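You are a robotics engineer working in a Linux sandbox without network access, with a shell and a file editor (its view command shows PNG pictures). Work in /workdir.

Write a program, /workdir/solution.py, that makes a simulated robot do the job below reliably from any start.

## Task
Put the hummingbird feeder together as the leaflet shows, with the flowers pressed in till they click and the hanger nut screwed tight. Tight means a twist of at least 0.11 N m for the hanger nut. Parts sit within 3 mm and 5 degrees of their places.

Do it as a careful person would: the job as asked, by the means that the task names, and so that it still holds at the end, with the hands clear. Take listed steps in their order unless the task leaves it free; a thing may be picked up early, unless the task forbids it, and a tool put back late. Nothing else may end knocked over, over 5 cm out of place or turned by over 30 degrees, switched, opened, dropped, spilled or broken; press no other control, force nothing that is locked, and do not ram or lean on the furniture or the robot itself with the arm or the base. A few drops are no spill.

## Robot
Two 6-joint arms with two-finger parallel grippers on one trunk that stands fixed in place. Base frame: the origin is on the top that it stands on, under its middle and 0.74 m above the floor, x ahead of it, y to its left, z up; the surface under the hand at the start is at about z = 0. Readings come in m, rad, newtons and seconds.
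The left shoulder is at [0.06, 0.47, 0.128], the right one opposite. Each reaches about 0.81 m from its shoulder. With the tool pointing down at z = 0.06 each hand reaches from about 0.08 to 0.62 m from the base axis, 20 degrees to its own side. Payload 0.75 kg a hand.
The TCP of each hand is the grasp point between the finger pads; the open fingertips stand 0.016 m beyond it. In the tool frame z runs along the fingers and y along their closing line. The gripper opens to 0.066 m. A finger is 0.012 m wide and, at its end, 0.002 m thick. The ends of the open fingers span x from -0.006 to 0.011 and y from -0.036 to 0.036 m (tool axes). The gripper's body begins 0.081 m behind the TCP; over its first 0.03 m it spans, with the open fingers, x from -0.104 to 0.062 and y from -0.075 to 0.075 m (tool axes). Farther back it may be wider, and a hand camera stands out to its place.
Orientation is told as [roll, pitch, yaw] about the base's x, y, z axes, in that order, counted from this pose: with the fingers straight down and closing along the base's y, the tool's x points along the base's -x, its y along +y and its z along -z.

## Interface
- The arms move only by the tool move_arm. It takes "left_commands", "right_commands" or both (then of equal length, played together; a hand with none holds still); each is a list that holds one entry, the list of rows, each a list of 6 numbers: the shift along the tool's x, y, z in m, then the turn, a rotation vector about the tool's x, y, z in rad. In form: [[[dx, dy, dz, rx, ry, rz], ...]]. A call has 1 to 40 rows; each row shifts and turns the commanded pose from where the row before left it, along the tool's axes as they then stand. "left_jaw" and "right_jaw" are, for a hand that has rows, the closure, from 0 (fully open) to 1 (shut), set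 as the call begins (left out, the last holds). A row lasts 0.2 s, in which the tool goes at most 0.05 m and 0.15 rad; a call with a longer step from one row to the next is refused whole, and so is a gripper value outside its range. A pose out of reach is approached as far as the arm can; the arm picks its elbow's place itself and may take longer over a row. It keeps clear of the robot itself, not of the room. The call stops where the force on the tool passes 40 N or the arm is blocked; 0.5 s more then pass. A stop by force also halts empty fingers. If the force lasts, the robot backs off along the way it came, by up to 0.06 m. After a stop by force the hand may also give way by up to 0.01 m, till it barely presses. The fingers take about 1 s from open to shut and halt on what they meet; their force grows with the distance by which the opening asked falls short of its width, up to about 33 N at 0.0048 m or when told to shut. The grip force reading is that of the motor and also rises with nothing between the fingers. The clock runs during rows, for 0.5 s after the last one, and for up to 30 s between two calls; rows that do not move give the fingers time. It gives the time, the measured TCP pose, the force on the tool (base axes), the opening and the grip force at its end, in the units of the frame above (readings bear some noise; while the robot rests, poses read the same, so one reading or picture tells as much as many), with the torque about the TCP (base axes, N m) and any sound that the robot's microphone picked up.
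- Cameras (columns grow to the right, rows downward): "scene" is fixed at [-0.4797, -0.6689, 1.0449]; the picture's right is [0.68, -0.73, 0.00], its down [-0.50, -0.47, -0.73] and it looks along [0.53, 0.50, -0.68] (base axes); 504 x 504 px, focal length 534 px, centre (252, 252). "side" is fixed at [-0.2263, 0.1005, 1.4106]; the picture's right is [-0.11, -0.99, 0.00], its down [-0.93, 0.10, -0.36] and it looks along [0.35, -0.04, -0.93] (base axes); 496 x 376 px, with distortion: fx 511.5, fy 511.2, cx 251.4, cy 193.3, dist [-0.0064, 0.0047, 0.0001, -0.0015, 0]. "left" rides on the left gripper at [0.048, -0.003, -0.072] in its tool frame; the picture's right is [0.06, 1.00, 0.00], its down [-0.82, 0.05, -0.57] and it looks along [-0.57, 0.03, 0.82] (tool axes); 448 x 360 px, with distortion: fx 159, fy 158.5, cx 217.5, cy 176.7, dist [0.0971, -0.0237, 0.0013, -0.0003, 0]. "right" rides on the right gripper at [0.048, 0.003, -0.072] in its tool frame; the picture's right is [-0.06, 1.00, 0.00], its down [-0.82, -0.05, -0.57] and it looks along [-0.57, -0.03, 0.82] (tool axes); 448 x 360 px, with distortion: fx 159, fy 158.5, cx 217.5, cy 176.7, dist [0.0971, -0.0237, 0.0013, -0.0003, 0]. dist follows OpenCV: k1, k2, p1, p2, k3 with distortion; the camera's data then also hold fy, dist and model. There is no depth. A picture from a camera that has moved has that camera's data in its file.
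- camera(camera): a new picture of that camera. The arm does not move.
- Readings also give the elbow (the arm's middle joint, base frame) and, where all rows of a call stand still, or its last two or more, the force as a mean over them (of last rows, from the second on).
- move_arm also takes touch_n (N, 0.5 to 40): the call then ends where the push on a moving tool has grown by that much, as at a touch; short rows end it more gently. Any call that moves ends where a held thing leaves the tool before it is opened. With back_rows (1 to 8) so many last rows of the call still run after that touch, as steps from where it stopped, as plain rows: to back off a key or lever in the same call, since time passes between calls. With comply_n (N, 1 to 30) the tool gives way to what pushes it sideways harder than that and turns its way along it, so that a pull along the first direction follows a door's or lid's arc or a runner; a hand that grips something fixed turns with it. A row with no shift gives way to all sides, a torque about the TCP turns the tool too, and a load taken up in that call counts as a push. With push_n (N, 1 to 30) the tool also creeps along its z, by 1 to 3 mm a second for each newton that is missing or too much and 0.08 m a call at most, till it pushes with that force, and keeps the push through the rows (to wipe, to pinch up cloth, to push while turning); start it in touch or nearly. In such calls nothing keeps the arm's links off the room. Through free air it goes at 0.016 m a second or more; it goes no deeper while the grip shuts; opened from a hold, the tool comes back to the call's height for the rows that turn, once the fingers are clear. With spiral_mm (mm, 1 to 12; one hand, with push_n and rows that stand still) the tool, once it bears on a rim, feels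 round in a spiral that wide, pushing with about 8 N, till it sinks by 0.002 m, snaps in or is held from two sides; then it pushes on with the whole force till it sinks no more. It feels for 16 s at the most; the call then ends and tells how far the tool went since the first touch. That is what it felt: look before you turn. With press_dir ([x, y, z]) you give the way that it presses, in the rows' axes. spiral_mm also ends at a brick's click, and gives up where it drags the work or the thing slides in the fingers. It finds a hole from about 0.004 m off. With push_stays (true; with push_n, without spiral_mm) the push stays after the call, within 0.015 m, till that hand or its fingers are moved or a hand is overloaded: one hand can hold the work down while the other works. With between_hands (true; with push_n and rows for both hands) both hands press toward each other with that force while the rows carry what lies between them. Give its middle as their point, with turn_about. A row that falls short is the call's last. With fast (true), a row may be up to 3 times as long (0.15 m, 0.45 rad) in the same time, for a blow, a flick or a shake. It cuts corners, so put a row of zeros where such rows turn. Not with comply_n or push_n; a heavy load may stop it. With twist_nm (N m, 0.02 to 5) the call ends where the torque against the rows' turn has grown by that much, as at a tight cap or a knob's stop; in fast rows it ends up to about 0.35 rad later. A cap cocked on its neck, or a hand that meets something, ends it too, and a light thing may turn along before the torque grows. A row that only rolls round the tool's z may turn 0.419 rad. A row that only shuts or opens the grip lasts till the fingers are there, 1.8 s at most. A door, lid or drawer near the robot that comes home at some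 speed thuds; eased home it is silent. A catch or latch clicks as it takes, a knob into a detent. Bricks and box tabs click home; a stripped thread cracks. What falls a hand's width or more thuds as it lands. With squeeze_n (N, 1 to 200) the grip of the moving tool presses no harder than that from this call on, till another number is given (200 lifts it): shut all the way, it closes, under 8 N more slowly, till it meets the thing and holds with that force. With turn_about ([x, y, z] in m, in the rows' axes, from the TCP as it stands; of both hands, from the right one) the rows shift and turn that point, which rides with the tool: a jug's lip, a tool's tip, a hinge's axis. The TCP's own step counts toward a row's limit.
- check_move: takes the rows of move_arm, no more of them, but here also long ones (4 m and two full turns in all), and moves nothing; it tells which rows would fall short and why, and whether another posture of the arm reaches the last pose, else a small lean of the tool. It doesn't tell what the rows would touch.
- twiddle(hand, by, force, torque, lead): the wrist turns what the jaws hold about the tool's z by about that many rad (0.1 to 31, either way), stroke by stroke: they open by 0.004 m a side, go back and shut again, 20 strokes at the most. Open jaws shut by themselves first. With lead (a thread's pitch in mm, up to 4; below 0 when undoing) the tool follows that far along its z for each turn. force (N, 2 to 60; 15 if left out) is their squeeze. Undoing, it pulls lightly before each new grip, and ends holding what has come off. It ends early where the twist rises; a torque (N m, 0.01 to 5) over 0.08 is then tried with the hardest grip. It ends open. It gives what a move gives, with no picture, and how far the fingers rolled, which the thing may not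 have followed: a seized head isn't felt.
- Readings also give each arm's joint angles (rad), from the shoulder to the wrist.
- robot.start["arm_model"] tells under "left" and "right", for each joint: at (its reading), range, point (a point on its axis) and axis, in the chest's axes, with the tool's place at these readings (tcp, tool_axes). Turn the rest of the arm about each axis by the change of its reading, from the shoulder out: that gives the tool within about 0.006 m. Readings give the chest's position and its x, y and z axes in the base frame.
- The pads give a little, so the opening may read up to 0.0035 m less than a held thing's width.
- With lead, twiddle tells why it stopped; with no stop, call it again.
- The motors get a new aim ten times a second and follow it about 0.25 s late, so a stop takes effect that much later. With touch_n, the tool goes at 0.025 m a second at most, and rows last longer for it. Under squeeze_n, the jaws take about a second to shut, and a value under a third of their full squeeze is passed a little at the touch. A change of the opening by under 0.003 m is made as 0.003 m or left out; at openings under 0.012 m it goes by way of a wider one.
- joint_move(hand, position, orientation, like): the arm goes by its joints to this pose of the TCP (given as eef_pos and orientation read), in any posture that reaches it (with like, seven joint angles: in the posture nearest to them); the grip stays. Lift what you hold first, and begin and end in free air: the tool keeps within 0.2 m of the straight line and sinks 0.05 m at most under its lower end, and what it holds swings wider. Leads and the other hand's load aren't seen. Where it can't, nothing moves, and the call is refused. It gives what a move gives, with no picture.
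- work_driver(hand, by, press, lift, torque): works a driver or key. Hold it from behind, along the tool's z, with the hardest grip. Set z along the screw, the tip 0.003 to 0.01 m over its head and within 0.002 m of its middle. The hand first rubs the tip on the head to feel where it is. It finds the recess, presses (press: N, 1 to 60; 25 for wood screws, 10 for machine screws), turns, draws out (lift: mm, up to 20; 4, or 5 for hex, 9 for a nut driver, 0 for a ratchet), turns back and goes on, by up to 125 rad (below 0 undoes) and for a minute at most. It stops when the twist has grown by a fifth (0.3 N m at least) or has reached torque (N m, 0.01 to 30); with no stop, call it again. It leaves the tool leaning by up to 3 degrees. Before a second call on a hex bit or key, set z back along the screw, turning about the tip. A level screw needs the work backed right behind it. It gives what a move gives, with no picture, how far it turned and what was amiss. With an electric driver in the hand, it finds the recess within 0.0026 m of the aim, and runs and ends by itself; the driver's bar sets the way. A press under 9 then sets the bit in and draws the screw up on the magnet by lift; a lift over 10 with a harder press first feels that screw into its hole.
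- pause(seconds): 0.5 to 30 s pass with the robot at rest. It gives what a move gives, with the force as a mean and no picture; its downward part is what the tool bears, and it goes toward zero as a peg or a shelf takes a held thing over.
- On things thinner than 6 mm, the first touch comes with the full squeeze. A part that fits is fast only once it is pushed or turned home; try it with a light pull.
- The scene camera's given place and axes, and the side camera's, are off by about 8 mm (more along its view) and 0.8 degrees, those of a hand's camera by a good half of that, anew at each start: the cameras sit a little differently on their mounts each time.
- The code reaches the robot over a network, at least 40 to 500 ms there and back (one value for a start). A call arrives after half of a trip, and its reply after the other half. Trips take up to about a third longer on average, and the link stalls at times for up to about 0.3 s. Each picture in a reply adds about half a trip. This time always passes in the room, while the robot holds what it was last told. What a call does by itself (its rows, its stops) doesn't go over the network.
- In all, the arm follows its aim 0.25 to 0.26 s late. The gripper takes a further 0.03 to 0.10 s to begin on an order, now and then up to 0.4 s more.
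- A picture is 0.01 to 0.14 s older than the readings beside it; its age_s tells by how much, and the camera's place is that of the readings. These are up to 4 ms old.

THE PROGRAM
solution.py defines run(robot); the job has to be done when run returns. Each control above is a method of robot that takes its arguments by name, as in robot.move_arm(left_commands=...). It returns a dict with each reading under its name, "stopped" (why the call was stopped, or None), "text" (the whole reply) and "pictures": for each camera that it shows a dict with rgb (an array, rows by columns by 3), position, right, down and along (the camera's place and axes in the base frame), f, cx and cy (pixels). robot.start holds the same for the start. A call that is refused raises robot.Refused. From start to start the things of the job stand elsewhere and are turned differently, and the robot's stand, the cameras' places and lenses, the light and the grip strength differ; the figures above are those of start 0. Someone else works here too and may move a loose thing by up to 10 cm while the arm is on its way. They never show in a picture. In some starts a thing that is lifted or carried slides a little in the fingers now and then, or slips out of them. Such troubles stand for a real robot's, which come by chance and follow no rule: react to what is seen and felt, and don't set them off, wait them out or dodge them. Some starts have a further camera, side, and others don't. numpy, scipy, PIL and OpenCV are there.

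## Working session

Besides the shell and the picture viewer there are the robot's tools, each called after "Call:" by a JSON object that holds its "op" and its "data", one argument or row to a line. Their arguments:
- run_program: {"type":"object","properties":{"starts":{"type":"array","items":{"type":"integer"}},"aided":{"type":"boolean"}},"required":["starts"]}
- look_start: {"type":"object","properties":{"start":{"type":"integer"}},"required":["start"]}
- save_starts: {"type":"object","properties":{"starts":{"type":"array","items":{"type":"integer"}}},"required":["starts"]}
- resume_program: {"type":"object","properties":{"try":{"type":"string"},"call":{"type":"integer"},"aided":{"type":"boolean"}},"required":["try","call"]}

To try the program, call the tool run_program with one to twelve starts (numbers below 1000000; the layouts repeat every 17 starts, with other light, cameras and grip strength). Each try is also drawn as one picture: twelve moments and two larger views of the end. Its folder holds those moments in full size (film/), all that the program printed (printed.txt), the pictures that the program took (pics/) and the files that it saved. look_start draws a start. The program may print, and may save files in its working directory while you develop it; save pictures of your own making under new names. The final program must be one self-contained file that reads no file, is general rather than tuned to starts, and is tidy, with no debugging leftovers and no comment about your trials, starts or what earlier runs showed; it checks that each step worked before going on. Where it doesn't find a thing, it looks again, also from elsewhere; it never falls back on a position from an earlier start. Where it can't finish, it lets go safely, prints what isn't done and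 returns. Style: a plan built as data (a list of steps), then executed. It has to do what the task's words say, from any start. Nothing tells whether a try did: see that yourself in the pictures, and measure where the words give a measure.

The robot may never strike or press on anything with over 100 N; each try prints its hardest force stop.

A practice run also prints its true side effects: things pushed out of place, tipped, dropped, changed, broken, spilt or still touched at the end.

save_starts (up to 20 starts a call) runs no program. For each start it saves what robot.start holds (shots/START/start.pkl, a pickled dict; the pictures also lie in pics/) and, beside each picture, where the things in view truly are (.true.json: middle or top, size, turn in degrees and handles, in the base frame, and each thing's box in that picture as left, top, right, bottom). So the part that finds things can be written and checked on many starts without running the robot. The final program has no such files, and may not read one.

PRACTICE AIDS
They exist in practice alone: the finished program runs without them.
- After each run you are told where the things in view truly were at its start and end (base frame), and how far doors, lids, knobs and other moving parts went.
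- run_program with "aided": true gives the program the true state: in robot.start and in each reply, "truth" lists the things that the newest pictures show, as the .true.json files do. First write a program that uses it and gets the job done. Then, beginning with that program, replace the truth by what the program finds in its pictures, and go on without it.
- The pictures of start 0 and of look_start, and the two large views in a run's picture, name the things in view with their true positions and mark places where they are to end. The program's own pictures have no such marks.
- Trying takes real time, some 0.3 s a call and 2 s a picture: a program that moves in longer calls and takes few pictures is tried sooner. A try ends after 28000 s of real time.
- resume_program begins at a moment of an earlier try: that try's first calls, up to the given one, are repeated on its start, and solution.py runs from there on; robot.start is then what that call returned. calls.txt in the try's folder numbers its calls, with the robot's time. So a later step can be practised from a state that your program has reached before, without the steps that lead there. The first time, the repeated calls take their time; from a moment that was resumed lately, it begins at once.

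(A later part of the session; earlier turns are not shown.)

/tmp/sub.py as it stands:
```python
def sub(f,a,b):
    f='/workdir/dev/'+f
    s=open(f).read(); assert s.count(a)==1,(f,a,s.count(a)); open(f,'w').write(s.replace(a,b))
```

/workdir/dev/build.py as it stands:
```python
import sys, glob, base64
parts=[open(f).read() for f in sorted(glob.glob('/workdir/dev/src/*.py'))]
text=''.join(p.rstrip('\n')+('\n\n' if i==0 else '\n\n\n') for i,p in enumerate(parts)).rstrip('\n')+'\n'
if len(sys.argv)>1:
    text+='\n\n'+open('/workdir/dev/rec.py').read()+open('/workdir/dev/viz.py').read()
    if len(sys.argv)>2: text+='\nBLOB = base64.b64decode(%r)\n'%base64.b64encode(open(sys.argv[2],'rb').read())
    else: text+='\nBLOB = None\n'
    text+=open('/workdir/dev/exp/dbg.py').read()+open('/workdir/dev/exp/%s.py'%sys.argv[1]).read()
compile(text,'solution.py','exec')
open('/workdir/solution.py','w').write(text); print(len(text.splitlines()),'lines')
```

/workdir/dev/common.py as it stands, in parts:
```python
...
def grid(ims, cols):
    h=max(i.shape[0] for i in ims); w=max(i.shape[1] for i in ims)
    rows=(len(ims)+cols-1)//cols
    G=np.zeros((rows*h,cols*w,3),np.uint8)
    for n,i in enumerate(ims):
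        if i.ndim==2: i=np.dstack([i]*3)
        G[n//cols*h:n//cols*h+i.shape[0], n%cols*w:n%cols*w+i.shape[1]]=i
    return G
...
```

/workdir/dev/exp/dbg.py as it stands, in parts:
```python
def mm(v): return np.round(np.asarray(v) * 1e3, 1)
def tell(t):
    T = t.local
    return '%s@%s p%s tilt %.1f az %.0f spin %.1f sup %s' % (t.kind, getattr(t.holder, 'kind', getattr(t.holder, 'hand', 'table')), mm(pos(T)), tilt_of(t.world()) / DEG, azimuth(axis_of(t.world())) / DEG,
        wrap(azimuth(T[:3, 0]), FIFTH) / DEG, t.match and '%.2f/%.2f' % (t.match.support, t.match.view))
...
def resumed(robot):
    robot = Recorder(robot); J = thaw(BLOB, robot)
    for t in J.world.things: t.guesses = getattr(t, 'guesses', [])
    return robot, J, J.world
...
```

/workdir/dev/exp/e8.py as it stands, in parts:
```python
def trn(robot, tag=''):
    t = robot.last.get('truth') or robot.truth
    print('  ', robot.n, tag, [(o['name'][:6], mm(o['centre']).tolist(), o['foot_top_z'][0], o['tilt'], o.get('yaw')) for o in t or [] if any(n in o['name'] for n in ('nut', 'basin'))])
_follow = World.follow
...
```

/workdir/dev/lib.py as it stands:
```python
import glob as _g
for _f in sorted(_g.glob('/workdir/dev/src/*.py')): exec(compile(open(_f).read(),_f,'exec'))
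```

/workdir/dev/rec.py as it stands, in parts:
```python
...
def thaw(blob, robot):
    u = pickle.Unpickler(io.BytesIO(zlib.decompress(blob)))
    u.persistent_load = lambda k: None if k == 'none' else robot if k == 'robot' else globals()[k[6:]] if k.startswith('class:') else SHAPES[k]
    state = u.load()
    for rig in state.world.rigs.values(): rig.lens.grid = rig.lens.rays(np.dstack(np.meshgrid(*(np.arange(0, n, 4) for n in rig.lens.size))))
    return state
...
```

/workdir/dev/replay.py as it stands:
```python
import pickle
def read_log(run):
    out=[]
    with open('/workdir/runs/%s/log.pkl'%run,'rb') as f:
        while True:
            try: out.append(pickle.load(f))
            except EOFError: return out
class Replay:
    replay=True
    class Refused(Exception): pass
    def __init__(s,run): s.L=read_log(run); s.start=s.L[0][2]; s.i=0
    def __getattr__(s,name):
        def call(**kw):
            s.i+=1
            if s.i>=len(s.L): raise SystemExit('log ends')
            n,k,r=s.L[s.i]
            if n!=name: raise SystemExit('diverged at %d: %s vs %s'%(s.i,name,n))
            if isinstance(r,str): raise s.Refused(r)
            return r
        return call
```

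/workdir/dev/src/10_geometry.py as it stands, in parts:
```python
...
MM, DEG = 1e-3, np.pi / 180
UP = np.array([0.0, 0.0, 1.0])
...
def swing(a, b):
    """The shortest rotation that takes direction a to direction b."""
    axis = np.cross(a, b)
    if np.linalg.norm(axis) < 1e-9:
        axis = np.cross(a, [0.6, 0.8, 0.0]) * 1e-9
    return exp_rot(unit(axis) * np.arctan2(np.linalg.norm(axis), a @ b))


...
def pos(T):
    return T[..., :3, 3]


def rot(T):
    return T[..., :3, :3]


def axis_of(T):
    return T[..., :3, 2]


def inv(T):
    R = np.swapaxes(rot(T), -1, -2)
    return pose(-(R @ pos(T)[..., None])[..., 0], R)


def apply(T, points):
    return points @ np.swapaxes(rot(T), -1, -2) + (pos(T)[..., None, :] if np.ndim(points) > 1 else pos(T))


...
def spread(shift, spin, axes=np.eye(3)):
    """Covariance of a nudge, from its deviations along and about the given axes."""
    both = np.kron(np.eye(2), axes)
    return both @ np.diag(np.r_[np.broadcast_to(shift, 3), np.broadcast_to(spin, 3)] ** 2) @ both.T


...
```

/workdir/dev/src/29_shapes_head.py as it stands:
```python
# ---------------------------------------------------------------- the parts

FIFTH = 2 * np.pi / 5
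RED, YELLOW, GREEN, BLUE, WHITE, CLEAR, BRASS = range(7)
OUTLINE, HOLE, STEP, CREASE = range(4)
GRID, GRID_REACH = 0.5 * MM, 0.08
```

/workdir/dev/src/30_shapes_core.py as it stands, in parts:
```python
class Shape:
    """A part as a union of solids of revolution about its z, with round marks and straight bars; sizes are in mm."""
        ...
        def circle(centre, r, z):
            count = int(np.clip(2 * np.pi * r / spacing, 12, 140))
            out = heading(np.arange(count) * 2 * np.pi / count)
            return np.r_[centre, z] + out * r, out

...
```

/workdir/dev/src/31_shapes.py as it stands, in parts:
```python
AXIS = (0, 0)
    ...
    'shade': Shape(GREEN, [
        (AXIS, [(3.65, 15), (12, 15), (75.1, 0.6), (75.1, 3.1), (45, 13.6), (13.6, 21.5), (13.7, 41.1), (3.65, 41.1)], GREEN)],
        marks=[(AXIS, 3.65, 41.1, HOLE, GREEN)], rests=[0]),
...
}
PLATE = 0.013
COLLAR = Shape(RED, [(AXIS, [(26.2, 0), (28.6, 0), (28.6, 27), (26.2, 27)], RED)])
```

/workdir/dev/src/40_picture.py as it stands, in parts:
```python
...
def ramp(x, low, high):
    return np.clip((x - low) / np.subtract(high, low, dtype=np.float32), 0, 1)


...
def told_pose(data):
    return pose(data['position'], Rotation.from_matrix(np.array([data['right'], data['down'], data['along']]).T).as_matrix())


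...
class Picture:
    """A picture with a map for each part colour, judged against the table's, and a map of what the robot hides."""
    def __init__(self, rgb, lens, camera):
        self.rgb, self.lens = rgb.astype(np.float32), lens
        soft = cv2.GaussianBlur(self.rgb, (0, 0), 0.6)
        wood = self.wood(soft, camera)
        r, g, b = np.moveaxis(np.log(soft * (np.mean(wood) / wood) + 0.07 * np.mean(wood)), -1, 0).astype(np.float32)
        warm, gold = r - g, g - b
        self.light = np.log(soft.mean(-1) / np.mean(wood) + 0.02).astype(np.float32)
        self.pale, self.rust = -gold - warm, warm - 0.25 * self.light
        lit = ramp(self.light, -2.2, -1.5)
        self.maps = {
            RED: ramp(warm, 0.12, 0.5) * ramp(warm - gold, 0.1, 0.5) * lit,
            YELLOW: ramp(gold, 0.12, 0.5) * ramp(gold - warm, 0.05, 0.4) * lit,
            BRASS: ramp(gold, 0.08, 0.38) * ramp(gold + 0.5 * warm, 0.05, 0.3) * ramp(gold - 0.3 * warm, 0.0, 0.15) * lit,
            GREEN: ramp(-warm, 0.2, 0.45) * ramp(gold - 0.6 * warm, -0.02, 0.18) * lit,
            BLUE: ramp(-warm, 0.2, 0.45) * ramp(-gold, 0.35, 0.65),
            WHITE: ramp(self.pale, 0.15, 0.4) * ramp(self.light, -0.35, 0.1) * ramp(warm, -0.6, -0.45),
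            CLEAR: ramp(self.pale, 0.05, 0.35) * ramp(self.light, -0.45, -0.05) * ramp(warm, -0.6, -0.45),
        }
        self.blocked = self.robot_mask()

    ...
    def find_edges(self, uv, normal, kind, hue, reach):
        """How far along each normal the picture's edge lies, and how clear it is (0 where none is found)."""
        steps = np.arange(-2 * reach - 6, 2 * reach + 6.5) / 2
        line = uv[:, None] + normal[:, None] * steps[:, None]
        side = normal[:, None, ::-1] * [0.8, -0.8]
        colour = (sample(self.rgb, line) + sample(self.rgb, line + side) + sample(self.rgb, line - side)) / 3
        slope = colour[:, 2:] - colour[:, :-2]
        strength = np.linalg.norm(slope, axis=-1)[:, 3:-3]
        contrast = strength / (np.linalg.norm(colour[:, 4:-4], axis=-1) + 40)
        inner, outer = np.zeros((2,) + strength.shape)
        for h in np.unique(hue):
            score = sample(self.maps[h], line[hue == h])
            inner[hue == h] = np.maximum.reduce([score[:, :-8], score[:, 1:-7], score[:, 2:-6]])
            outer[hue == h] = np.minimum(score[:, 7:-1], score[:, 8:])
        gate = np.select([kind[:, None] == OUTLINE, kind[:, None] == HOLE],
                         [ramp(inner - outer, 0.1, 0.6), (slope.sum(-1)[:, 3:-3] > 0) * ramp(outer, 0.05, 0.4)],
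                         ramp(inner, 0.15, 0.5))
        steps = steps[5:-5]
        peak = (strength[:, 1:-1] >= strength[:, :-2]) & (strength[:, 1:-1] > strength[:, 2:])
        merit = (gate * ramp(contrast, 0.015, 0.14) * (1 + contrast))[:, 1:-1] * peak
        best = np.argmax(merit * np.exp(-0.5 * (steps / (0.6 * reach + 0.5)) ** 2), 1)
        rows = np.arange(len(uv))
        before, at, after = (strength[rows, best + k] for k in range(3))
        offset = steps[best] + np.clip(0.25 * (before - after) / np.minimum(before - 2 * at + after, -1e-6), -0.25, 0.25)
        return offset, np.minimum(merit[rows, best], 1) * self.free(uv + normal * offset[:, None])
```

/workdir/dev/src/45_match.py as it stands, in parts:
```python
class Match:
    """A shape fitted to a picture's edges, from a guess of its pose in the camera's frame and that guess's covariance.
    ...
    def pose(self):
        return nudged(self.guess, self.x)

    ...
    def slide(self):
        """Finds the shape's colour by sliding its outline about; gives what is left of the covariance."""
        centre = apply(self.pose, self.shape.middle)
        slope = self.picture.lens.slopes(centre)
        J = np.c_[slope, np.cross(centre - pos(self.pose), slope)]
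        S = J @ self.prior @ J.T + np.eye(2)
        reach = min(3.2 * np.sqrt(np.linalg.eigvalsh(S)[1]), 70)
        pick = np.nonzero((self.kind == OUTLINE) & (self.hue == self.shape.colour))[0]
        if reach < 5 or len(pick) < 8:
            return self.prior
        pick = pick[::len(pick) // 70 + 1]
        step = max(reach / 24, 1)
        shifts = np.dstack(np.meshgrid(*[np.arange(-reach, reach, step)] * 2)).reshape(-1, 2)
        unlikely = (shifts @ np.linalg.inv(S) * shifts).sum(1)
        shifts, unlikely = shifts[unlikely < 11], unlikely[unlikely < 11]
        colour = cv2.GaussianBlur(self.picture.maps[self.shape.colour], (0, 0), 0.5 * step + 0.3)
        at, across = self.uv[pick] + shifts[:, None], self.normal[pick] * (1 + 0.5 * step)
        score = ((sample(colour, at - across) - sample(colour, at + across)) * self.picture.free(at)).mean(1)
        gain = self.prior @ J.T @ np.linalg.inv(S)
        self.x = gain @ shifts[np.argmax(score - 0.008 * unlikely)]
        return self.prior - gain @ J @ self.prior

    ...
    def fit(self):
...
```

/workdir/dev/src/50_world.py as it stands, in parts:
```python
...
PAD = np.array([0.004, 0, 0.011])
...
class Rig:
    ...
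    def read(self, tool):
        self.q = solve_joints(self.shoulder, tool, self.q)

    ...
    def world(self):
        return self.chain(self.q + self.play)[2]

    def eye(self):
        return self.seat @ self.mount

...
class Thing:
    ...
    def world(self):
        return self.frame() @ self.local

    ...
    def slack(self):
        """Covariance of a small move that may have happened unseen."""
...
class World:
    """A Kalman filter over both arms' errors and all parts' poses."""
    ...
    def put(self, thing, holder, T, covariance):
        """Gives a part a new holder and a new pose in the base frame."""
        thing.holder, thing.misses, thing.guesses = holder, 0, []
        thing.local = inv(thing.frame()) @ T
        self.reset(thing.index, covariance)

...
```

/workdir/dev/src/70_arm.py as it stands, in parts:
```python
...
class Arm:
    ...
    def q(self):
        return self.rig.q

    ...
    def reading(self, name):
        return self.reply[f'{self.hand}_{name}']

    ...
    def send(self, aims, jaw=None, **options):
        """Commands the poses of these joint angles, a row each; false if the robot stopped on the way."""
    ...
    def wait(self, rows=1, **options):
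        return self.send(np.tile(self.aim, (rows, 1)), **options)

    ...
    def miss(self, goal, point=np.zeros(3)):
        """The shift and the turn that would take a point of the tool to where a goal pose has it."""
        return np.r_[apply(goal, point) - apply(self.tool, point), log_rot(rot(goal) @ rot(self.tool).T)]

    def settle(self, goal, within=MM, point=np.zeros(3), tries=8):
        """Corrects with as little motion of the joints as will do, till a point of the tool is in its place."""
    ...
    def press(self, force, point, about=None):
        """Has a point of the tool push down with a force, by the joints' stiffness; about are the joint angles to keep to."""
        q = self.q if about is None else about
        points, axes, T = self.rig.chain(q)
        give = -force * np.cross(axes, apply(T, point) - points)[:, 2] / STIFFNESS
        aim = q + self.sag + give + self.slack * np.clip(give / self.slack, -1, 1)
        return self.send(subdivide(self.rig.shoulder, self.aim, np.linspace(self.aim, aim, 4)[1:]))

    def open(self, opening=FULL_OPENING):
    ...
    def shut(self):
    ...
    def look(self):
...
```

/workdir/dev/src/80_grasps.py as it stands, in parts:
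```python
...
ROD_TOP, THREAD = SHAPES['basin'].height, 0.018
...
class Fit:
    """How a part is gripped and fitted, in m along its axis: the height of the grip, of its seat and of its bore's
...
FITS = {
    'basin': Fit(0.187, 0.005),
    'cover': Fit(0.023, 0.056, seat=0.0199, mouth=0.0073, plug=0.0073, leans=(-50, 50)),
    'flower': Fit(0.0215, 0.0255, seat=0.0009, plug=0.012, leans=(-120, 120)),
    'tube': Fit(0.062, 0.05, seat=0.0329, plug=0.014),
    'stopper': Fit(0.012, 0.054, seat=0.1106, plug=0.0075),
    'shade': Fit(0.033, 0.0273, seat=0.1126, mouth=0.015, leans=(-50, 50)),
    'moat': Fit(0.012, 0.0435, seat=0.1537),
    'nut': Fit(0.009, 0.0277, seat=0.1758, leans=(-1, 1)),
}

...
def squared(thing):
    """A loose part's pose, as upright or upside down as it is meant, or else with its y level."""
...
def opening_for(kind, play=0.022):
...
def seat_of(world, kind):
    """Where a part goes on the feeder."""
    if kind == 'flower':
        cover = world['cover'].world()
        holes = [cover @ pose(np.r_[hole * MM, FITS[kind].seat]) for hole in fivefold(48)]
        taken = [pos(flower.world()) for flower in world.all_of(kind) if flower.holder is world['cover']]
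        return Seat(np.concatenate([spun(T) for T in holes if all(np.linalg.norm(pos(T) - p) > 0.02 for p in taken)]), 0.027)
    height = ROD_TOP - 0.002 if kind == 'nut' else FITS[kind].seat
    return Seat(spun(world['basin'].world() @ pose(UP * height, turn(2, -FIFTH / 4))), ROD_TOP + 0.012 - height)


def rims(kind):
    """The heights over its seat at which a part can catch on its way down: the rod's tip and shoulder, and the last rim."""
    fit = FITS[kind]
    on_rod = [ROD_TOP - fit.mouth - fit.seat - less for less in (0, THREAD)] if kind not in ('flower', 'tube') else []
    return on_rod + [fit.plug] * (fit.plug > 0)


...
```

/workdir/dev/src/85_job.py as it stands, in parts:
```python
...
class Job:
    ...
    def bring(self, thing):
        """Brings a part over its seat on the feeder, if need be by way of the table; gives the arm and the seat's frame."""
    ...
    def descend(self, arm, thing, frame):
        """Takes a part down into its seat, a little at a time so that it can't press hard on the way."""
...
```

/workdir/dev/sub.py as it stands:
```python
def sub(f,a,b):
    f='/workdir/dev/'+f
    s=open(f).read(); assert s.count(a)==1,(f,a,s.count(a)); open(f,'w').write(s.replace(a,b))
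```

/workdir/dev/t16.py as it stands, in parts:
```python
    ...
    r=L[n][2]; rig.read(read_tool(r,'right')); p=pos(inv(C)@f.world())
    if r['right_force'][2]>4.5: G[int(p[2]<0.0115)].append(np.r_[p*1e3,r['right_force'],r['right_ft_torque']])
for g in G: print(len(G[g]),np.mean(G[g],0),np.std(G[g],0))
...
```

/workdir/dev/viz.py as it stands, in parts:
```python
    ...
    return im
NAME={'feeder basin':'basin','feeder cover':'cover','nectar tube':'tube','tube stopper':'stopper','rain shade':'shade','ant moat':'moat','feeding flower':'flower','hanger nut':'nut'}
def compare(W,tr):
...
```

View /workdir/runs/024_start0/film.png

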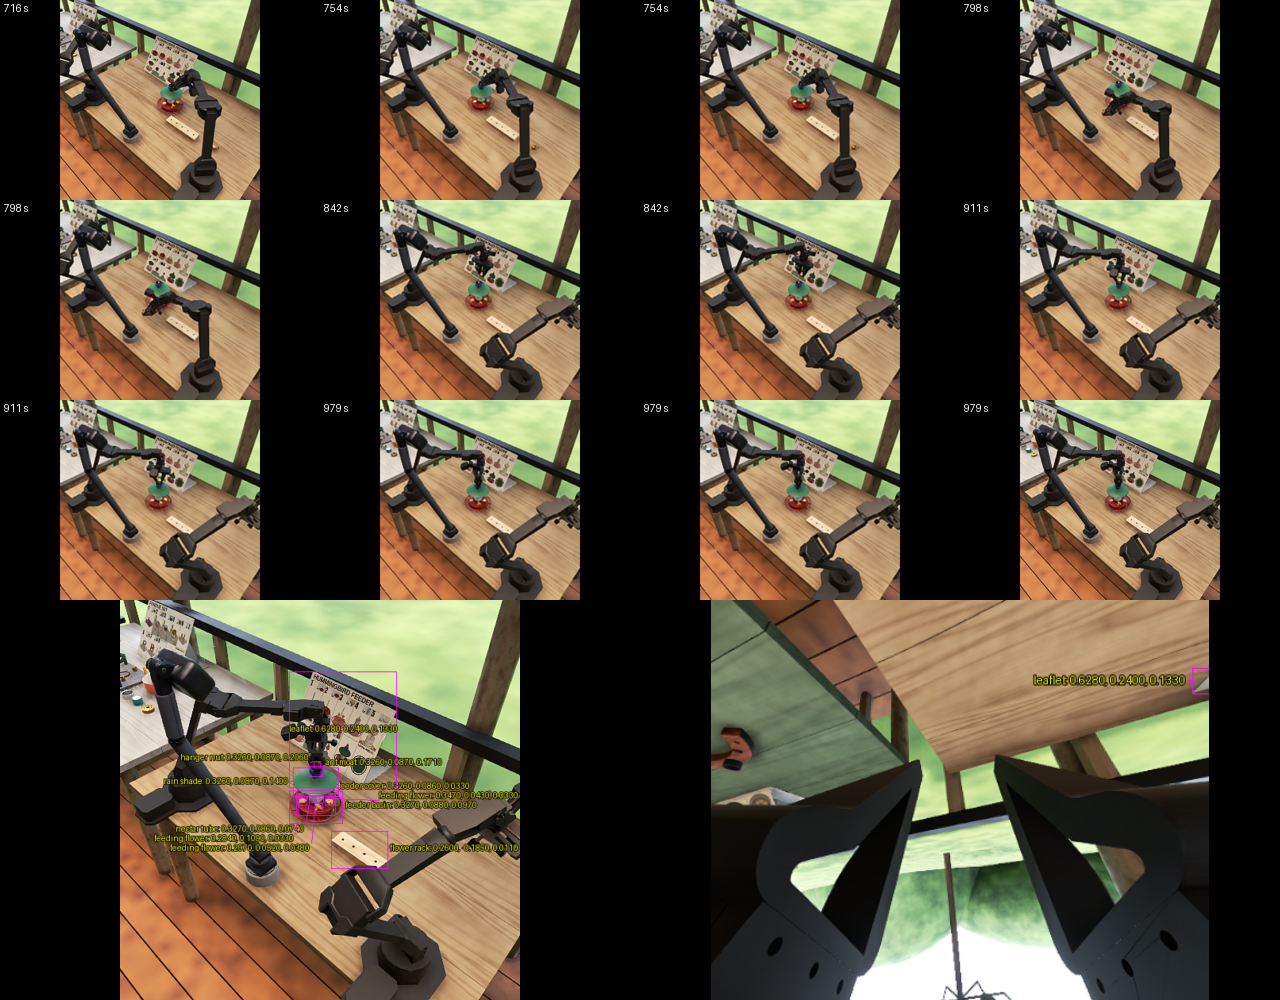

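```bash
cd /workdir/dev; python3 - <<'E'
from sub import sub
sub('src/31_shapes.py','''[(3.65, 15), (12, 15), (75.1, 0.6), (75.1, 3.1), (45, 13.6), (13.6, 21.5), (13.7, 41.1), (3.65, 41.1)], GREEN)],''',
'''[(3.65, 7), (12, 7), (12, 15), (75.1, 0.6), (75.1, 3.1), (45, 13.6), (13.6, 21.5), (13.7, 41.1), (3.65, 41.1)],
         GREEN)],''')
sub('src/80_grasps.py','''    'tube': Fit(0.062, 0.05, seat=0.0329, plug=0.014),
    'stopper': Fit(0.012, 0.054, seat=0.1106, plug=0.0075),
    'shade': Fit(0.033, 0.0273, seat=0.1126, mouth=0.015, leans=(-50, 50)),
    'moat': Fit(0.012, 0.0435, seat=0.1537),
    'nut': Fit(0.009, 0.0277, seat=0.1758, leans=(-1, 1)),
''','''    'tube': Fit(0.062, 0.05, seat=0.0315, plug=0.015),
    'stopper': Fit(0.012, 0.054, seat=0.1092, plug=0.0075),
    'shade': Fit(0.033, 0.0273, seat=0.119, mouth=0.007, leans=(-50, 50)),
    'moat': Fit(0.012, 0.0435, seat=0.16),
    'nut': Fit(0.01, 0.0277, seat=0.1878, plug=0.007, leans=(-1, 1)),
''')
sub('src/80_grasps.py','''    height = ROD_TOP - 0.002 if kind == 'nut' else FITS[kind].seat
''','''    height = FITS[kind].seat
''')
sub('src/80_grasps.py','''if kind not in ('flower', 'tube') else []''','''if kind not in ('flower', 'tube', 'nut') else []''')
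E
cat > exp/e9.py <<'E'
def trn(robot, tag=''):
    t = robot.last.get('truth') or robot.truth
    print(' ', robot.n, tag, ' '.join('%s %s %s t%s y%s' % (o['name'][:3], mm(o['centre']).astype(int).tolist(), o['foot_top_z'][0], o['tilt'], o.get('yaw')) for o in t or [] if any(n in o['name'] for n in ('nut', 'basin'))))
_follow = World.follow
World.follow = lambda s, rig, pic, t: None if t.kind == 'nut' and t.holder is not None and pos(rig.world())[2] > 0.1 else _follow(s, rig, pic, t)
def roll(arm, to, pace=0.13, **k):
    aims = np.tile(arm.aim, (int(abs(to - arm.aim[5]) / pace) + 1, 1)); aims[:, 5] = np.linspace(arm.aim[5], to, len(aims) + 1)[1:]
    return arm.send(aims, **k)
def run(robot):
    robot, J, W = resumed(robot)
    nut = W['nut']
    arm, frame = J.bring(nut)
    J.descend(arm, nut, frame); trn(robot, 'down')
    arm.press(0, PAD)
    W.put(nut, W['basin'], pose(pos(frame), rot(squared(nut))), spread([0.3 * MM, 0.3 * MM, 0.5 * MM], 0.005))
    pad = PAD * [0, 1, 1]; seated_at = 0
    for stroke in range(9):
        arm.open(opening_for('nut', 0.012))
        roll(arm, -2.8); arm.look()
        axis = W['basin'].world()
        foot = max(0.1878 - stroke * 0.0012, 0.182)
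        R = swing(axis_of(arm.tool), -UP) @ rot(arm.tool)
        T = pose(apply(axis, UP * (foot + 0.01)) - R @ pad, R)
        arm.settle(T, 1.0 * MM, pad, tries=4); off = mm(arm.miss(T, pad))
        arm.shut(); arm.press(4, pad); trn(robot, 'S%d w%.1f off %s' % (stroke, arm.rig.opening * 1e3, off))
        log = []
        for to in np.linspace(-2.8, 2.8, 9)[1:]:
            roll(arm, to); arm.wait(1)
            t = {o['name'][:8]: o for o in robot.last['truth']}
            log.append('%d/%.2f/%d,%d' % (1e3 * (arm.aim[5] - arm.q[5]), arm.reading('ft_torque')[2], t['hanger n']['yaw'], t['feeder b']['yaw']))
            if arm.aim[5] - arm.q[5] > 0.035: break
        print('    ', ' '.join(log), 'z', mm(apply(arm.tool, pad))); trn(robot)
        arm.press(0, pad)
        if to < 2.7: break
E
python3 build.py e9 ../runs/019_start0/cp_moat.bin
```

```text
2098 lines
```

Call:
{"op": "resume_program", "data": {
  "try": "019_start0",
  "call": 481,
  "aided": true
}}

```text
start 0: the program ran to its end; ended at 1113 s after 266 calls; force stops 0; side effects: feeder hanger is still touched; picture: runs/025_start0/film.png
truly, at the start (base frame, m): feeder basin middle [0.361, 0.019, 0.097], turned -89.0 degrees; feeder cover middle [0.384, 0.259, 0.014], turned -126.0 degrees; nectar tube middle [0.229, 0.282, 0.043], turned -33.0 degrees; tube stopper middle [0.214, 0.419, 0.009], turned 100.0 degrees; rain shade middle [0.513, -0.276, 0.021], turned 132.0 degrees; ant moat middle [0.167, -0.239, 0.011], turned 109.0 degrees; feeding flower middle [0.18, -0.147, 0.013], turned 135.0 degrees; feeding flower middle [0.17, -0.326, 0.013], turned -78.0 degrees; feeding flower middle [0.365, -0.368, 0.013], turned -115.0 degrees; feeding flower middle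 [0.504, -0.061, 0.013], turned -59.0 degrees; feeding flower middle [0.322, -0.294, 0.013], turned -163.0 degrees; hanger nut middle [0.278, -0.418, 0.014], turned -64.0 degrees; flower rack middle [0.26, -0.185, 0.011], turned -90.0 degrees; leaflet middle [0.628, 0.24, 0.133], turned -93.0 degrees
truly, at the end (base frame, m): feeder basin middle [0.339, 0.07, 0.097], turned 49.0 degrees; feeder cover middle [0.338, 0.068, 0.032], turned -12.0 degrees; nectar tube middle [0.339, 0.068, 0.073], turned -17.0 degrees; rain shade middle [0.338, 0.068, 0.139], turned 72.0 degrees; ant moat middle [0.339, 0.068, 0.171], turned -87.0 degrees; feeding flower middle [0.296, 0.092, 0.033], turned 41.0 degrees; feeding flower middle [0.308, 0.034, 0.038], turned 138.0 degrees; feeding flower middle [0.357, 0.024, 0.033], turned -17.0 degrees; hanger nut middle [0.338, 0.069, 0.2], turned -180.0 degrees; flower rack middle [0.26, -0.185, 0.011], turned -90.0 degrees; leaflet middle [0.628, 0.24, 0.133], turned -93.0 degrees
y60.0
#154   press 0 True [338.3  74.2 193.2] F [1.9, -3.4, 0.4]
#159 look left w39.8 sh0.88 mo0.81 MISS ['flower'] 
#162   press 4 True [337.3  75.4 194.9] F [1.9, -2.6, 6.2]
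  162 S3 w26.2 off [ 0.  -0.7 -0.1 -2.9  1.6 -7.6] fee [339, 71, 97] 0.0 t0 y58.0 han [339, 70, 204] 0.185 t0 y60.0
     14/0.13/20,58 22/0.06/-19,58 17/0.09/-59,58 21/0.04/-99,58 19/0.04/-139,56 19/0.07/-179,56 17/0.09/140,56 20/0.08/101,56 z [335.5  76.  193.8]
  178  fee [338, 72, 97] 0.0 t0 y56.0 han [337, 71, 203] 0.184 t0 y101.0
#179   press 0 True [335.4  76.  193.8] F [-1.8, 3.0, -0.5]
#184 look left w40.3 sh0.87 mo0.94 MISS ['flower'] 
#187   press 4 True [336.7  73.6 192.1] F [2.2, -3.4, 7.2]
  187 S4 w26.6 off [ 0.8 -0.1  0.2  0.6 -0.7 -6.3] fee [338, 72, 97] 0.0 t0 y56.0 han [337, 71, 203] 0.184 t0 y101.0
     16/0.11/60,56 19/0.07/20,56 19/0.08/-20,55 18/0.09/-60,52 18/0.07/-100,53 20/0.08/-140,53 20/0.04/179,52 23/0.03/139,50 z [337.5  74.2 191.6]
  203  fee [338, 71, 98] -0.001 t1 y50.0 han [336, 71, 203] 0.184 t1 y139.0
#204   press 0 True [337.   74.4 191.6] F [-0.9, 2.0, -2.8]
#209 look left w39.4 sh0.95 mo0.95 MISS ['flower'] 
#213   press 4 True [336.   73.3 191.6] F [-0.8, 0.1, 4.3]
  213 S5 w26.9 off [ 0.5 -0.5 -0.3 -2.3 -4.6 -4.8] fee [338, 70, 97] 0.0 t0 y50.0 han [337, 69, 202] 0.184 t0 y138.0
     23/0.05/99,50 22/0.02/59,50 26/0.09/19,50 19/0.10/-22,50 20/0.06/-62,50 26/0.11/-101,50 24/0.08/-141,50 20/0.10/178,50 z [336.3  73.2 190.5]
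  229  fee [338, 70, 97] 0.0 t0 y50.0 han [337, 69, 201] 0.183 t0 y178.0
#230   press 0 True [336.2  73.2 190.6] F [3.6, -5.7, 4.1]
#235 look left w39.8 sh0.98 mo0.90 MISS ['flower'] 
#237   press 4 True [336.4  72.8 191.9] F [0.1, 0.7, 4.9]
  237 S6 w26.4 off [ 0.5 -0.7 -0.  -5.8  0.9  0. ] fee [338, 69, 97] 0.0 t0 y50.0 han [337, 69, 201] 0.183 t0 y178.0
     21/0.05/139,50 22/0.06/99,50 19/0.07/59,50 27/0.08/19,50 21/0.08/-21,50 24/0.07/-61,50 28/0.03/-101,50 28/0.07/-141,50 z [336.8  72.8 191. ]
  253  fee [338, 69, 97] 0.0 t0 y50.0 han [337, 69, 200] 0.182 t0 y-141.0
#254   press 0 True [336.8  72.8 191. ] F [4.7, -5.6, 4.6]
#259 look left w39.1 sh0.96 mo0.88 MISS ['flower'] 
#263   press 4 True [336.7  73.5 189.5] F [-1.4, 0.5, 2.6]
  263 S7 w26.6 off [ 0.5 -0.1  0.7 -5.3 -4.4 -0.5] fee [338, 69, 97] 0.0 t0 y50.0 han [338, 69, 201] 0.182 t0 y-141.0
     37/0.21/-180,49 z [337.   73.6 189.4]
  265  fee [339, 70, 97] 0.0 t0 y49.0 han [338, 69, 200] 0.182 t0 y-180.0
#266   press 0 True [337.   73.5 189.5] F [0.1, 0.0, 0.2]
```

```bash
cd /workdir/dev; grep -A1 -E "S[012] |ENTER" ../runs/025_start0/printed.txt | cut -c1-200; python3 - <<'E'
from lib import *
from replay import *
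L=read_log('025_start0')
for i in list(range(229,240))+list(range(252,267)):
    n,k,r=L[i]
    if n=='move_arm': print(i,len(k['left_commands'][0]),'%.3f'%np.sum(k['left_commands'][0],0)[5],k.get('left_jaw'),r['left_joint angles'][6],r['left_ft_torque'],r['left_force'],r['time'])
E
```

```text
#74 ENTER nut rim 7.0: 2 pecks 0.4 -0.2 -5.4 | 0.6 -0.5 -5.5
  74 down fee [341, 69, 97] 0.0 t0 y59.0 han [340, 69, 207] 0.188 t0 y-62.0
--
  84 S0 w26.2 off [-0.  -0.4 -0.3 -0.5 -0.3 -0.3] fee [340, 71, 97] 0.0 t0 y59.0 han [340, 70, 207] 0.188 t0 y-61.0
     7/0.05/-100,59 3/0.07/-141,59 9/0.13/180,59 8/0.05/140,59 7/0.05/100,59 9/0.03/60,59 5/0.06/19,59 13/0.10/-20,59 z [338.8  74.2 194.9]
--
  112 S1 w26.9 off [-0.3 -0.3  0.1 -1.4 -0.7 -1.1] fee [339, 71, 97] 0.0 t0 y59.0 han [339, 70, 206] 0.187 t0 y-20.0
     1/0.09/-60,58 7/0.09/-100,58 10/0.08/-140,58 13/0.06/180,58 14/0.11/140,58 12/0.06/99,58 13/0.09/59,58 17/0.10/19,58 z [337.7  74.8 195.4]
--
  137 S2 w26.9 off [ 0.3 -0.7 -0.5 -6.7  1.8 -2. ] fee [339, 71, 97] 0.0 t0 y58.0 han [339, 70, 205] 0.186 t0 y19.0
     7/0.10/-21,58 13/0.06/-61,58 16/0.10/-100,58 9/0.08/-141,58 13/0.08/180,58 6/0.09/139,58 19/0.07/100,58 20/0.08/60,58 z [338.3  74.2 193.2]
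229 1 0.000 None -2.78 [0.11, -0.16, 0.1] [-1.0, 0.3, 3.4] 1055.1
230 3 -0.010 None -2.78 [0.24, 0.02, -0.08] [3.6, -5.7, 4.1] 1056.3
231 2 0.000 0.39848484848484855 -2.779 [0.06, 0.0, -0.05] [3.1, -5.4, 2.5] 1057.5
232 40 -5.083 None 2.302 [0.05, 0.02, -0.06] [2.9, -5.4, 2.0] 1066.1
233 4 -0.508 None 2.81 [-0.03, 0.0, -0.05] [-0.2, 1.0, -0.5] 1067.4
234 1 0.000 None 2.812 [0.02, 0.03, -0.05] [-0.1, 1.0, -0.5] 1068.2
236 4 0.000 1.0 2.812 [0.17, -0.04, 0.02] [1.8, -4.0, 1.7] 1070.3
237 3 0.001 None 2.812 [0.05, -0.19, 0.01] [0.1, 0.7, 4.9] 1071.4
238 6 0.700 None 2.122 [-0.1, -0.09, 0.05] [-1.3, -0.2, 4.1] 1073.2
239 1 0.000 None 2.121 [-0.13, -0.09, 0.05] [0.1, -0.5, 3.8] 1074.0
252 6 0.700 None -2.77 [0.01, -0.1, 0.08] [1.4, -1.9, 6.0] 1091.1
253 1 0.000 None -2.772 [-0.01, 0.0, 0.07] [1.5, -2.7, 5.5] 1091.8
254 3 -0.019 None -2.772 [0.23, 0.03, -0.15] [4.7, -5.6, 4.6] 1093.0
255 2 0.000 0.39848484848484855 -2.768 [0.08, 0.02, -0.06] [5.1, -6.3, 2.7] 1094.2
256 40 -5.194 None 2.417 [0.06, 0.04, -0.06] [1.5, -3.3, -0.4] 1102.8
257 3 -0.390 None 2.81 [-0.07, -0.02, -0.07] [-0.4, 2.5, -1.5] 1104.0
258 1 0.000 None 2.812 [-0.11, 0.02, -0.08] [-1.8, 4.4, -1.9] 1104.8
260 1 -0.000 None 2.812 [-0.06, -0.03, -0.06] [-4.4, 6.3, -2.6] 1105.8
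261 1 -0.002 None 2.812 [0.04, 0.06, 0.01] [0.2, -0.6, 0.9] 1106.6
262 4 0.000 1.0 2.812 [0.1, -0.04, -0.05] [0.4, -2.9, 5.4] 1108.2
263 3 0.002 None 2.813 [0.04, -0.15, -0.08] [-1.4, 0.5, 2.6] 1109.3
264 6 0.700 None 2.14 [-0.06, -0.04, 0.33] [-2.8, 5.5, 1.9] 1111.1
265 1 0.000 None 2.138 [-0.07, -0.06, 0.21] [-3.9, 4.2, 1.2] 1111.9
266 3 -0.026 None 2.138 [0.02, -0.01, -0.15] [0.1, 0.0, 0.2] 1113.1
```

```bash
cd /workdir/dev; cat viz.py | head -30; cat > t22.py <<'E'
from lib import *
from replay import *
from common import grid
exec(open('rec.py').read()); exec(open('viz.py').read())
J=thaw(open('../runs/022_start0/cp_81.bin','rb').read(),None); W=J.world; rig=W.rigs['left']; nut=W['nut']
ims=[]
for run,ns in (('022_start0',(81,85,89)),('024_start0',(83,87,90)),('025_start0',range(60,70))):
    L=read_log(run)
    for n in ns:
        if L[n][0]!='camera' or 'left' not in L[n][2]['pictures'] or L[n-1][2]['left_grip_width']>0.03: continue
        d=L[n][2]['pictures']['left']; pic=Picture(d['rgb'],rig.lens,told_pose(d))
        guess=inv(rig.eye())@nut.local; A=np.kron(np.eye(2),rot(rig.eye()).T)
        m=Match(pic,nut.shape,guess,A@nut.slack()@A.T+spread(0.5*MM,0.005)).fit()
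        T=rig.eye()@m.pose
        print(run,n,'sup %.2f view %.2f n %d'%(m.support,m.view,m.count),(pos(T)*1e3).round(1),(axis_of(T)[:2]/DEG).round(1))
        im=cv2.resize(d['rgb'][95:225,165:275],None,fx=4,fy=4,interpolation=cv2.INTER_CUBIC)
        for uv,c,o in zip(m.uv,m.clear,m.offset): cv2.circle(im,tuple(np.int32((uv-[165,95]+0.5)*4)),1,(0,255,0) if c>.25 and abs(o)<1.2 else (255,0,255),-1)
        ims.append(im[...,::-1])
cv2.imwrite('/tmp/a.png',grid(ims[:8],4))
E
python3 t22.py
```

```text
def draw(W,rig,pic,k=2,only=None,box=None):
    im=cv2.resize(pic.rgb.astype(np.uint8),None,fx=k,fy=k,interpolation=cv2.INTER_CUBIC)
    cs,_=cv2.findContours(cv2.resize(pic.blocked.astype(np.uint8),None,fx=k,fy=k,interpolation=0),cv2.RETR_LIST,cv2.CHAIN_APPROX_NONE); cv2.drawContours(im,cs,-1,(90,90,200),1)
    for t in W.known():
        if only and t.kind not in only: continue
        T=inv(rig.camera())@t.world()
        if apply(T,t.shape.middle)[2]<0.01: continue
        m=Match(pic,t.shape,T,np.zeros((6,6)),W.in_front(rig,t))
        if not m.lay_out(): continue
        m.measure(2)
        for v,kd,o,c in zip(m.uv,m.kind,m.offset,m.clear):
            ok=c>.25 and abs(o)<1
            cv2.circle(im,(int(((v[0]+.5)*k-.5)*16),int(((v[1]+.5)*k-.5)*16)),14,((0,255,0) if kd<=1 else (0,255,255)) if ok else (255,0,255) if kd<=1 else (128,128,128),-1,cv2.LINE_AA,4)
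        u=m.uv.min(0)*k; cv2.putText(im,'%s %.2f%s'%(t.kind,m.support,'' if t.match else ' X'),(int(u[0]),int(u[1])-3),0,.4,(255,255,255),1,cv2.LINE_AA)
    return im
NAME={'feeder basin':'basin','feeder cover':'cover','nectar tube':'tube','tube stopper':'stopper','rain shade':'shade','ant moat':'moat','feeding flower':'flower','hanger nut':'nut'}
def compare(W,tr):
    out=[]
    for t in W.known():
        c=[o for o in tr if NAME.get(o['name'])==t.kind]
        if not c: continue
        p=apply(t.world(),UP*t.shape.height/2); o=min(c,key=lambda o:np.linalg.norm(p-o['centre']))
        out.append('%s%s %s tilt %.0f/%d n%d%s'%(t.kind,'' if t.holder is None else '*',np.round((p-o['centre'])*1e3,1),angle_between(axis_of(t.world()),UP)/DEG,o['tilt'],t.sightings,' MISS' if t.misses else ''))
    return '; '.join(out)
022_start0 81 sup 0.97 view 0.37 n 33 [ 0.1  0.5 16.5] [ 2.4 -0.5]
022_start0 85 sup 0.66 view 0.38 n 32 [-4.3  2.3 17.4] [ 1.3 -0.7]
022_start0 89 sup 0.79 view 0.34 n 29 [-0.8 -0.  18.7] [5.3 0.7]
024_start0 83 sup 0.97 view 0.36 n 31 [ 0.3  0.6 18.6] [ 0.7 -0. ]
024_start0 87 sup 0.89 view 0.45 n 38 [-3.2  0.7 22.8] [-17.4  -1.1]
024_start0 90 sup 0.54 view 0.44 n 35 [-5.9 -0.2 24.1] [1.4 0.4]
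025_start0 62 sup 1.00 view 0.39 n 34 [ 0.9  0.4 18. ] [ 0.7 -0.2]
025_start0 66 sup 0.44 view 0.38 n 32 [-0.9  2.1 18.4] [ 2.5 -0.6]
```

```bash
cd /workdir/dev; python3 - <<'E'
from sub import sub
sub('src/29_shapes_head.py','RED, YELLOW, GREEN, BLUE, WHITE, CLEAR, BRASS = range(7)','RED, YELLOW, GREEN, BLUE, WHITE, CLEAR, BRASS, MIRROR = range(8)')
sub('src/40_picture.py','''ramp(warm, -0.6, -0.45),
        }''','''ramp(warm, -0.6, -0.45),
            MIRROR: np.ones_like(warm),
        }''')
sub('src/40_picture.py','''        gate = np.select([kind[:, None] == OUTLINE, kind[:, None] == HOLE],''','''        gate = np.select([((kind == OUTLINE) & (hue != MIRROR))[:, None], kind[:, None] == HOLE],''')
sub('src/45_match.py','''(self.hue == self.shape.colour))[0]''','''(self.hue == self.shape.colour) & (self.hue != MIRROR))[0]''')
sub('src/31_shapes.py','''PLATE = 0.013
''','''# Off the table the nut mirrors what is round it, so that only its edges tell.
SHINY_NUT = Shape(MIRROR, [(AXIS, [(0, 0), (13.8, 0), (13.9, 15), (10.5, 18.5), (0, 18.5)], MIRROR)],
                  marks=[(AXIS, 13.9, 15, OUTLINE, MIRROR), (AXIS, 10.5, 18.5, OUTLINE, MIRROR)],
                  loose=[(0, 21), (5, 24), (5, 31), (0, 34)])
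PLATE = 0.013
''')
sub('t22.py','Match(pic,nut.shape','Match(pic,SHINY_NUT')
E
python3 t22.py
```

```text
022_start0 81 sup 0.70 view 0.60 n 140 [-0.   0.7 16.5] [ 2.6 -3.5]
022_start0 85 sup 0.72 view 0.59 n 138 [-0.   0.2 16.5] [2.1 3.1]
022_start0 89 sup 0.69 view 0.57 n 131 [ 0.4  0.4 16.3] [-1.2 -0.5]
024_start0 83 sup 0.74 view 0.57 n 131 [ 0.1  0.7 18.5] [ 1.7 -4.1]
024_start0 87 sup 0.82 view 0.57 n 134 [ 0.2  0.7 18.3] [ 2.1 -4.2]
024_start0 90 sup 0.82 view 0.55 n 128 [ 0.3  0.5 18. ] [ 3.3 -2.5]
025_start0 62 sup 0.75 view 0.58 n 132 [ 1.3  0.  17.5] [-2.5  9.3]
025_start0 66 sup 0.67 view 0.56 n 132 [ 1.3  0.2 16.9] [0.5 6.8]
```

View /tmp/a.png

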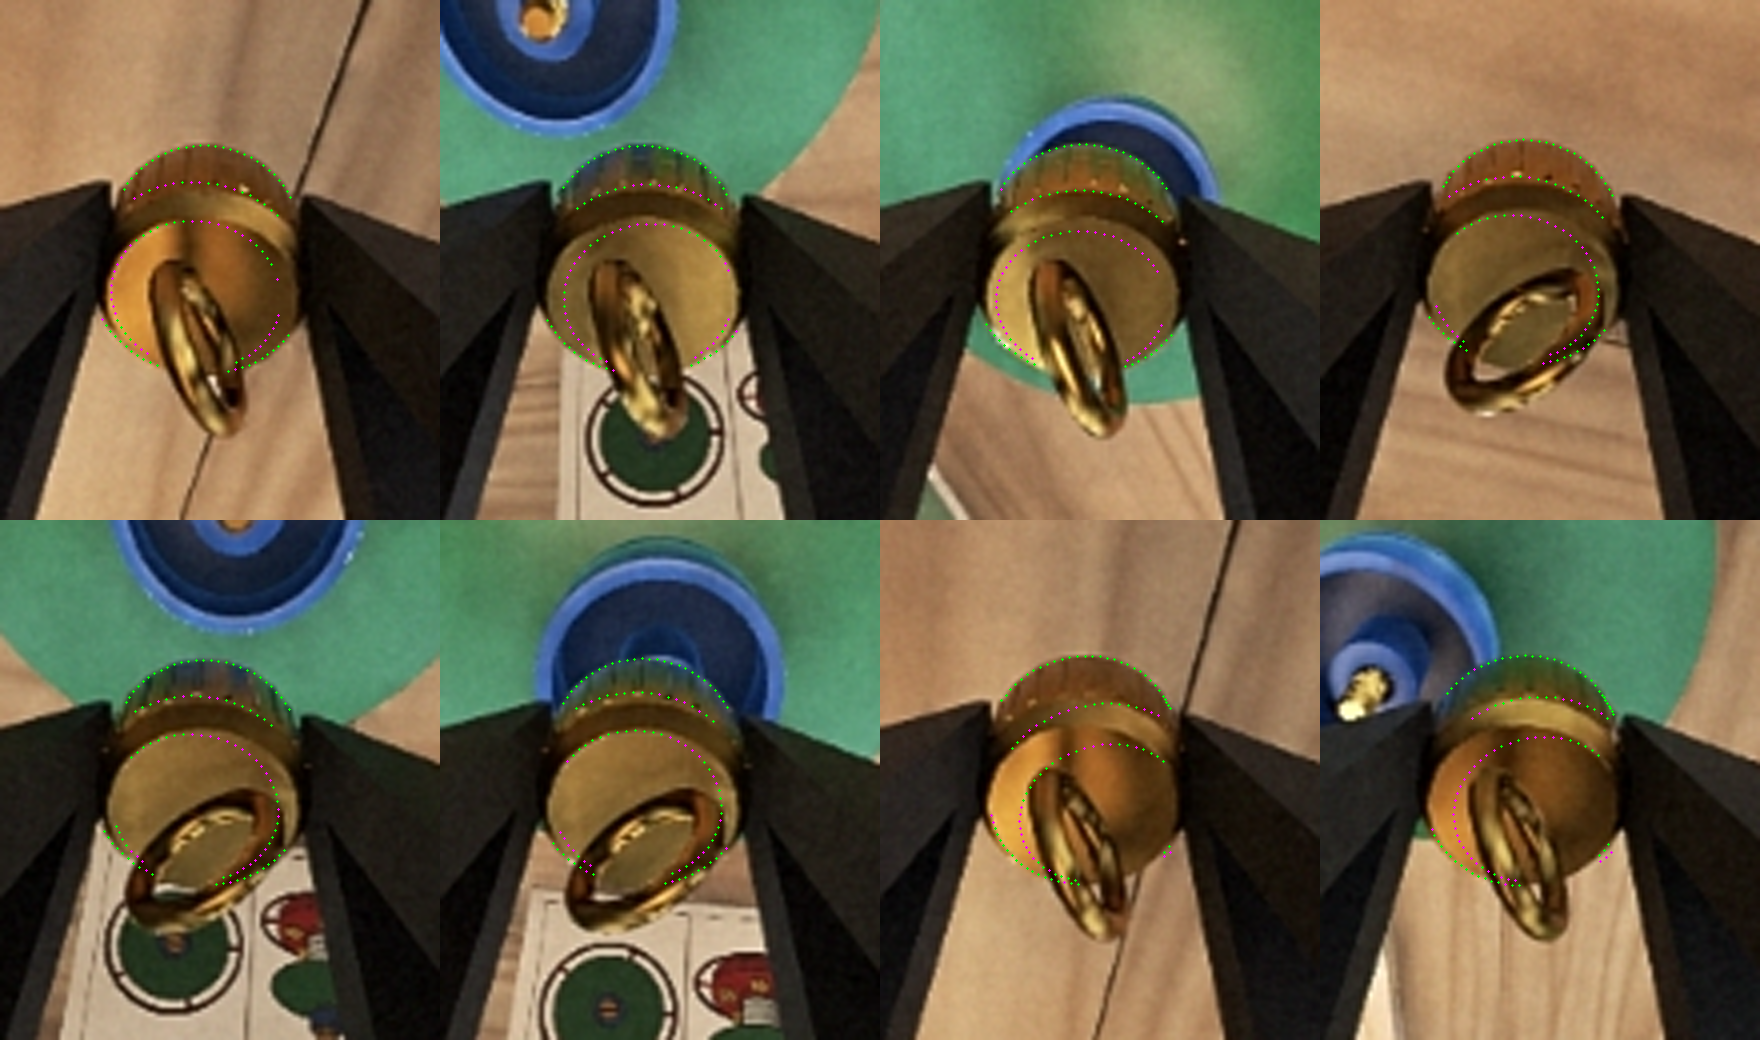

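```bash
cd /workdir/dev; cat > t23.py <<'E'
from lib import *
from replay import *
exec(open('rec.py').read())
J=thaw(open('../runs/022_start0/cp_81.bin','rb').read(),None); W=J.world; rig=W.rigs['left']; nut=W['nut']
pics=[]
for run,ns in (('022_start0',(81,85,89)),('024_start0',(83,87,90)),('025_start0',(62,66))):
    L=read_log(run)
    for n in ns:
        d=L[n][2]['pictures']['left']; pics.append(Picture(d['rgb'],rig.lens,told_pose(d)))
res=[]
for z1,r2,z2 in product((12.5,13.5,14.5,15.5),(11.5,12,12.5),(17,17.7,18.4)):
    S=Shape(MIRROR,[(AXIS,[(0,0),(13.8,0),(13.9,z1),(r2,z2),(0,z2)],MIRROR)],marks=[(AXIS,13.9,z1,OUTLINE,MIRROR),(AXIS,r2,z2,OUTLINE,MIRROR)],loose=[(0, 21), (5, 24), (5, 31), (0, 34)])
    guess=inv(rig.eye())@nut.local; A=np.kron(np.eye(2),rot(rig.eye()).T)
    ms=[Match(p,S,guess,A@nut.slack()@A.T+spread(0.5*MM,0.005)).fit() for p in pics]
    e=np.mean([np.minimum(np.abs(m.offset)+2*(m.clear<.25),1).mean() for m in ms]); T=np.array([rig.eye()@m.pose for m in ms])
    res.append((round(e,3),z1,r2,z2,round(np.mean([m.support for m in ms]),2),(axis_of(T)[:,:2].mean(0)/DEG).round(1).tolist(),(axis_of(T)[:,:2].std(0)/DEG).round(1).tolist(),(pos(T)[:,2]*1e3).round(1).tolist()))
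for r in sorted(res)[:6]: print(r)
E
python3 t23.py
```

```text
(np.float64(0.261), 14.5, 12, 17.7, np.float64(0.98), [-1.4, -0.0], [0.2, 0.2], [16.1, 16.1, 16.1, 17.8, 17.0, 17.3, 17.9, 17.5])
(np.float64(0.271), 15.5, 12, 18.4, np.float64(0.97), [-0.7, -0.0], [0.2, 0.3], [17.0, 17.1, 17.0, 18.5, 18.3, 18.1, 18.6, 18.3])
(np.float64(0.276), 13.5, 12.5, 17.7, np.float64(0.98), [-3.7, -0.1], [0.3, 0.3], [17.3, 17.5, 17.4, 19.1, 18.5, 19.3, 19.4, 18.8])
(np.float64(0.277), 12.5, 12.5, 17, np.float64(0.97), [-4.5, -0.1], [0.3, 0.3], [16.4, 16.4, 16.2, 18.3, 17.6, 18.5, 18.6, 17.9])
(np.float64(0.287), 13.5, 12.5, 18.4, np.float64(0.99), [-3.2, -0.1], [0.3, 0.2], [18.4, 18.7, 18.4, 20.3, 19.4, 20.0, 20.4, 19.9])
(np.float64(0.29), 14.5, 12, 17, np.float64(0.98), [-1.8, -0.0], [0.3, 0.3], [15.4, 15.4, 15.2, 17.0, 16.7, 16.8, 17.0, 16.8])
```

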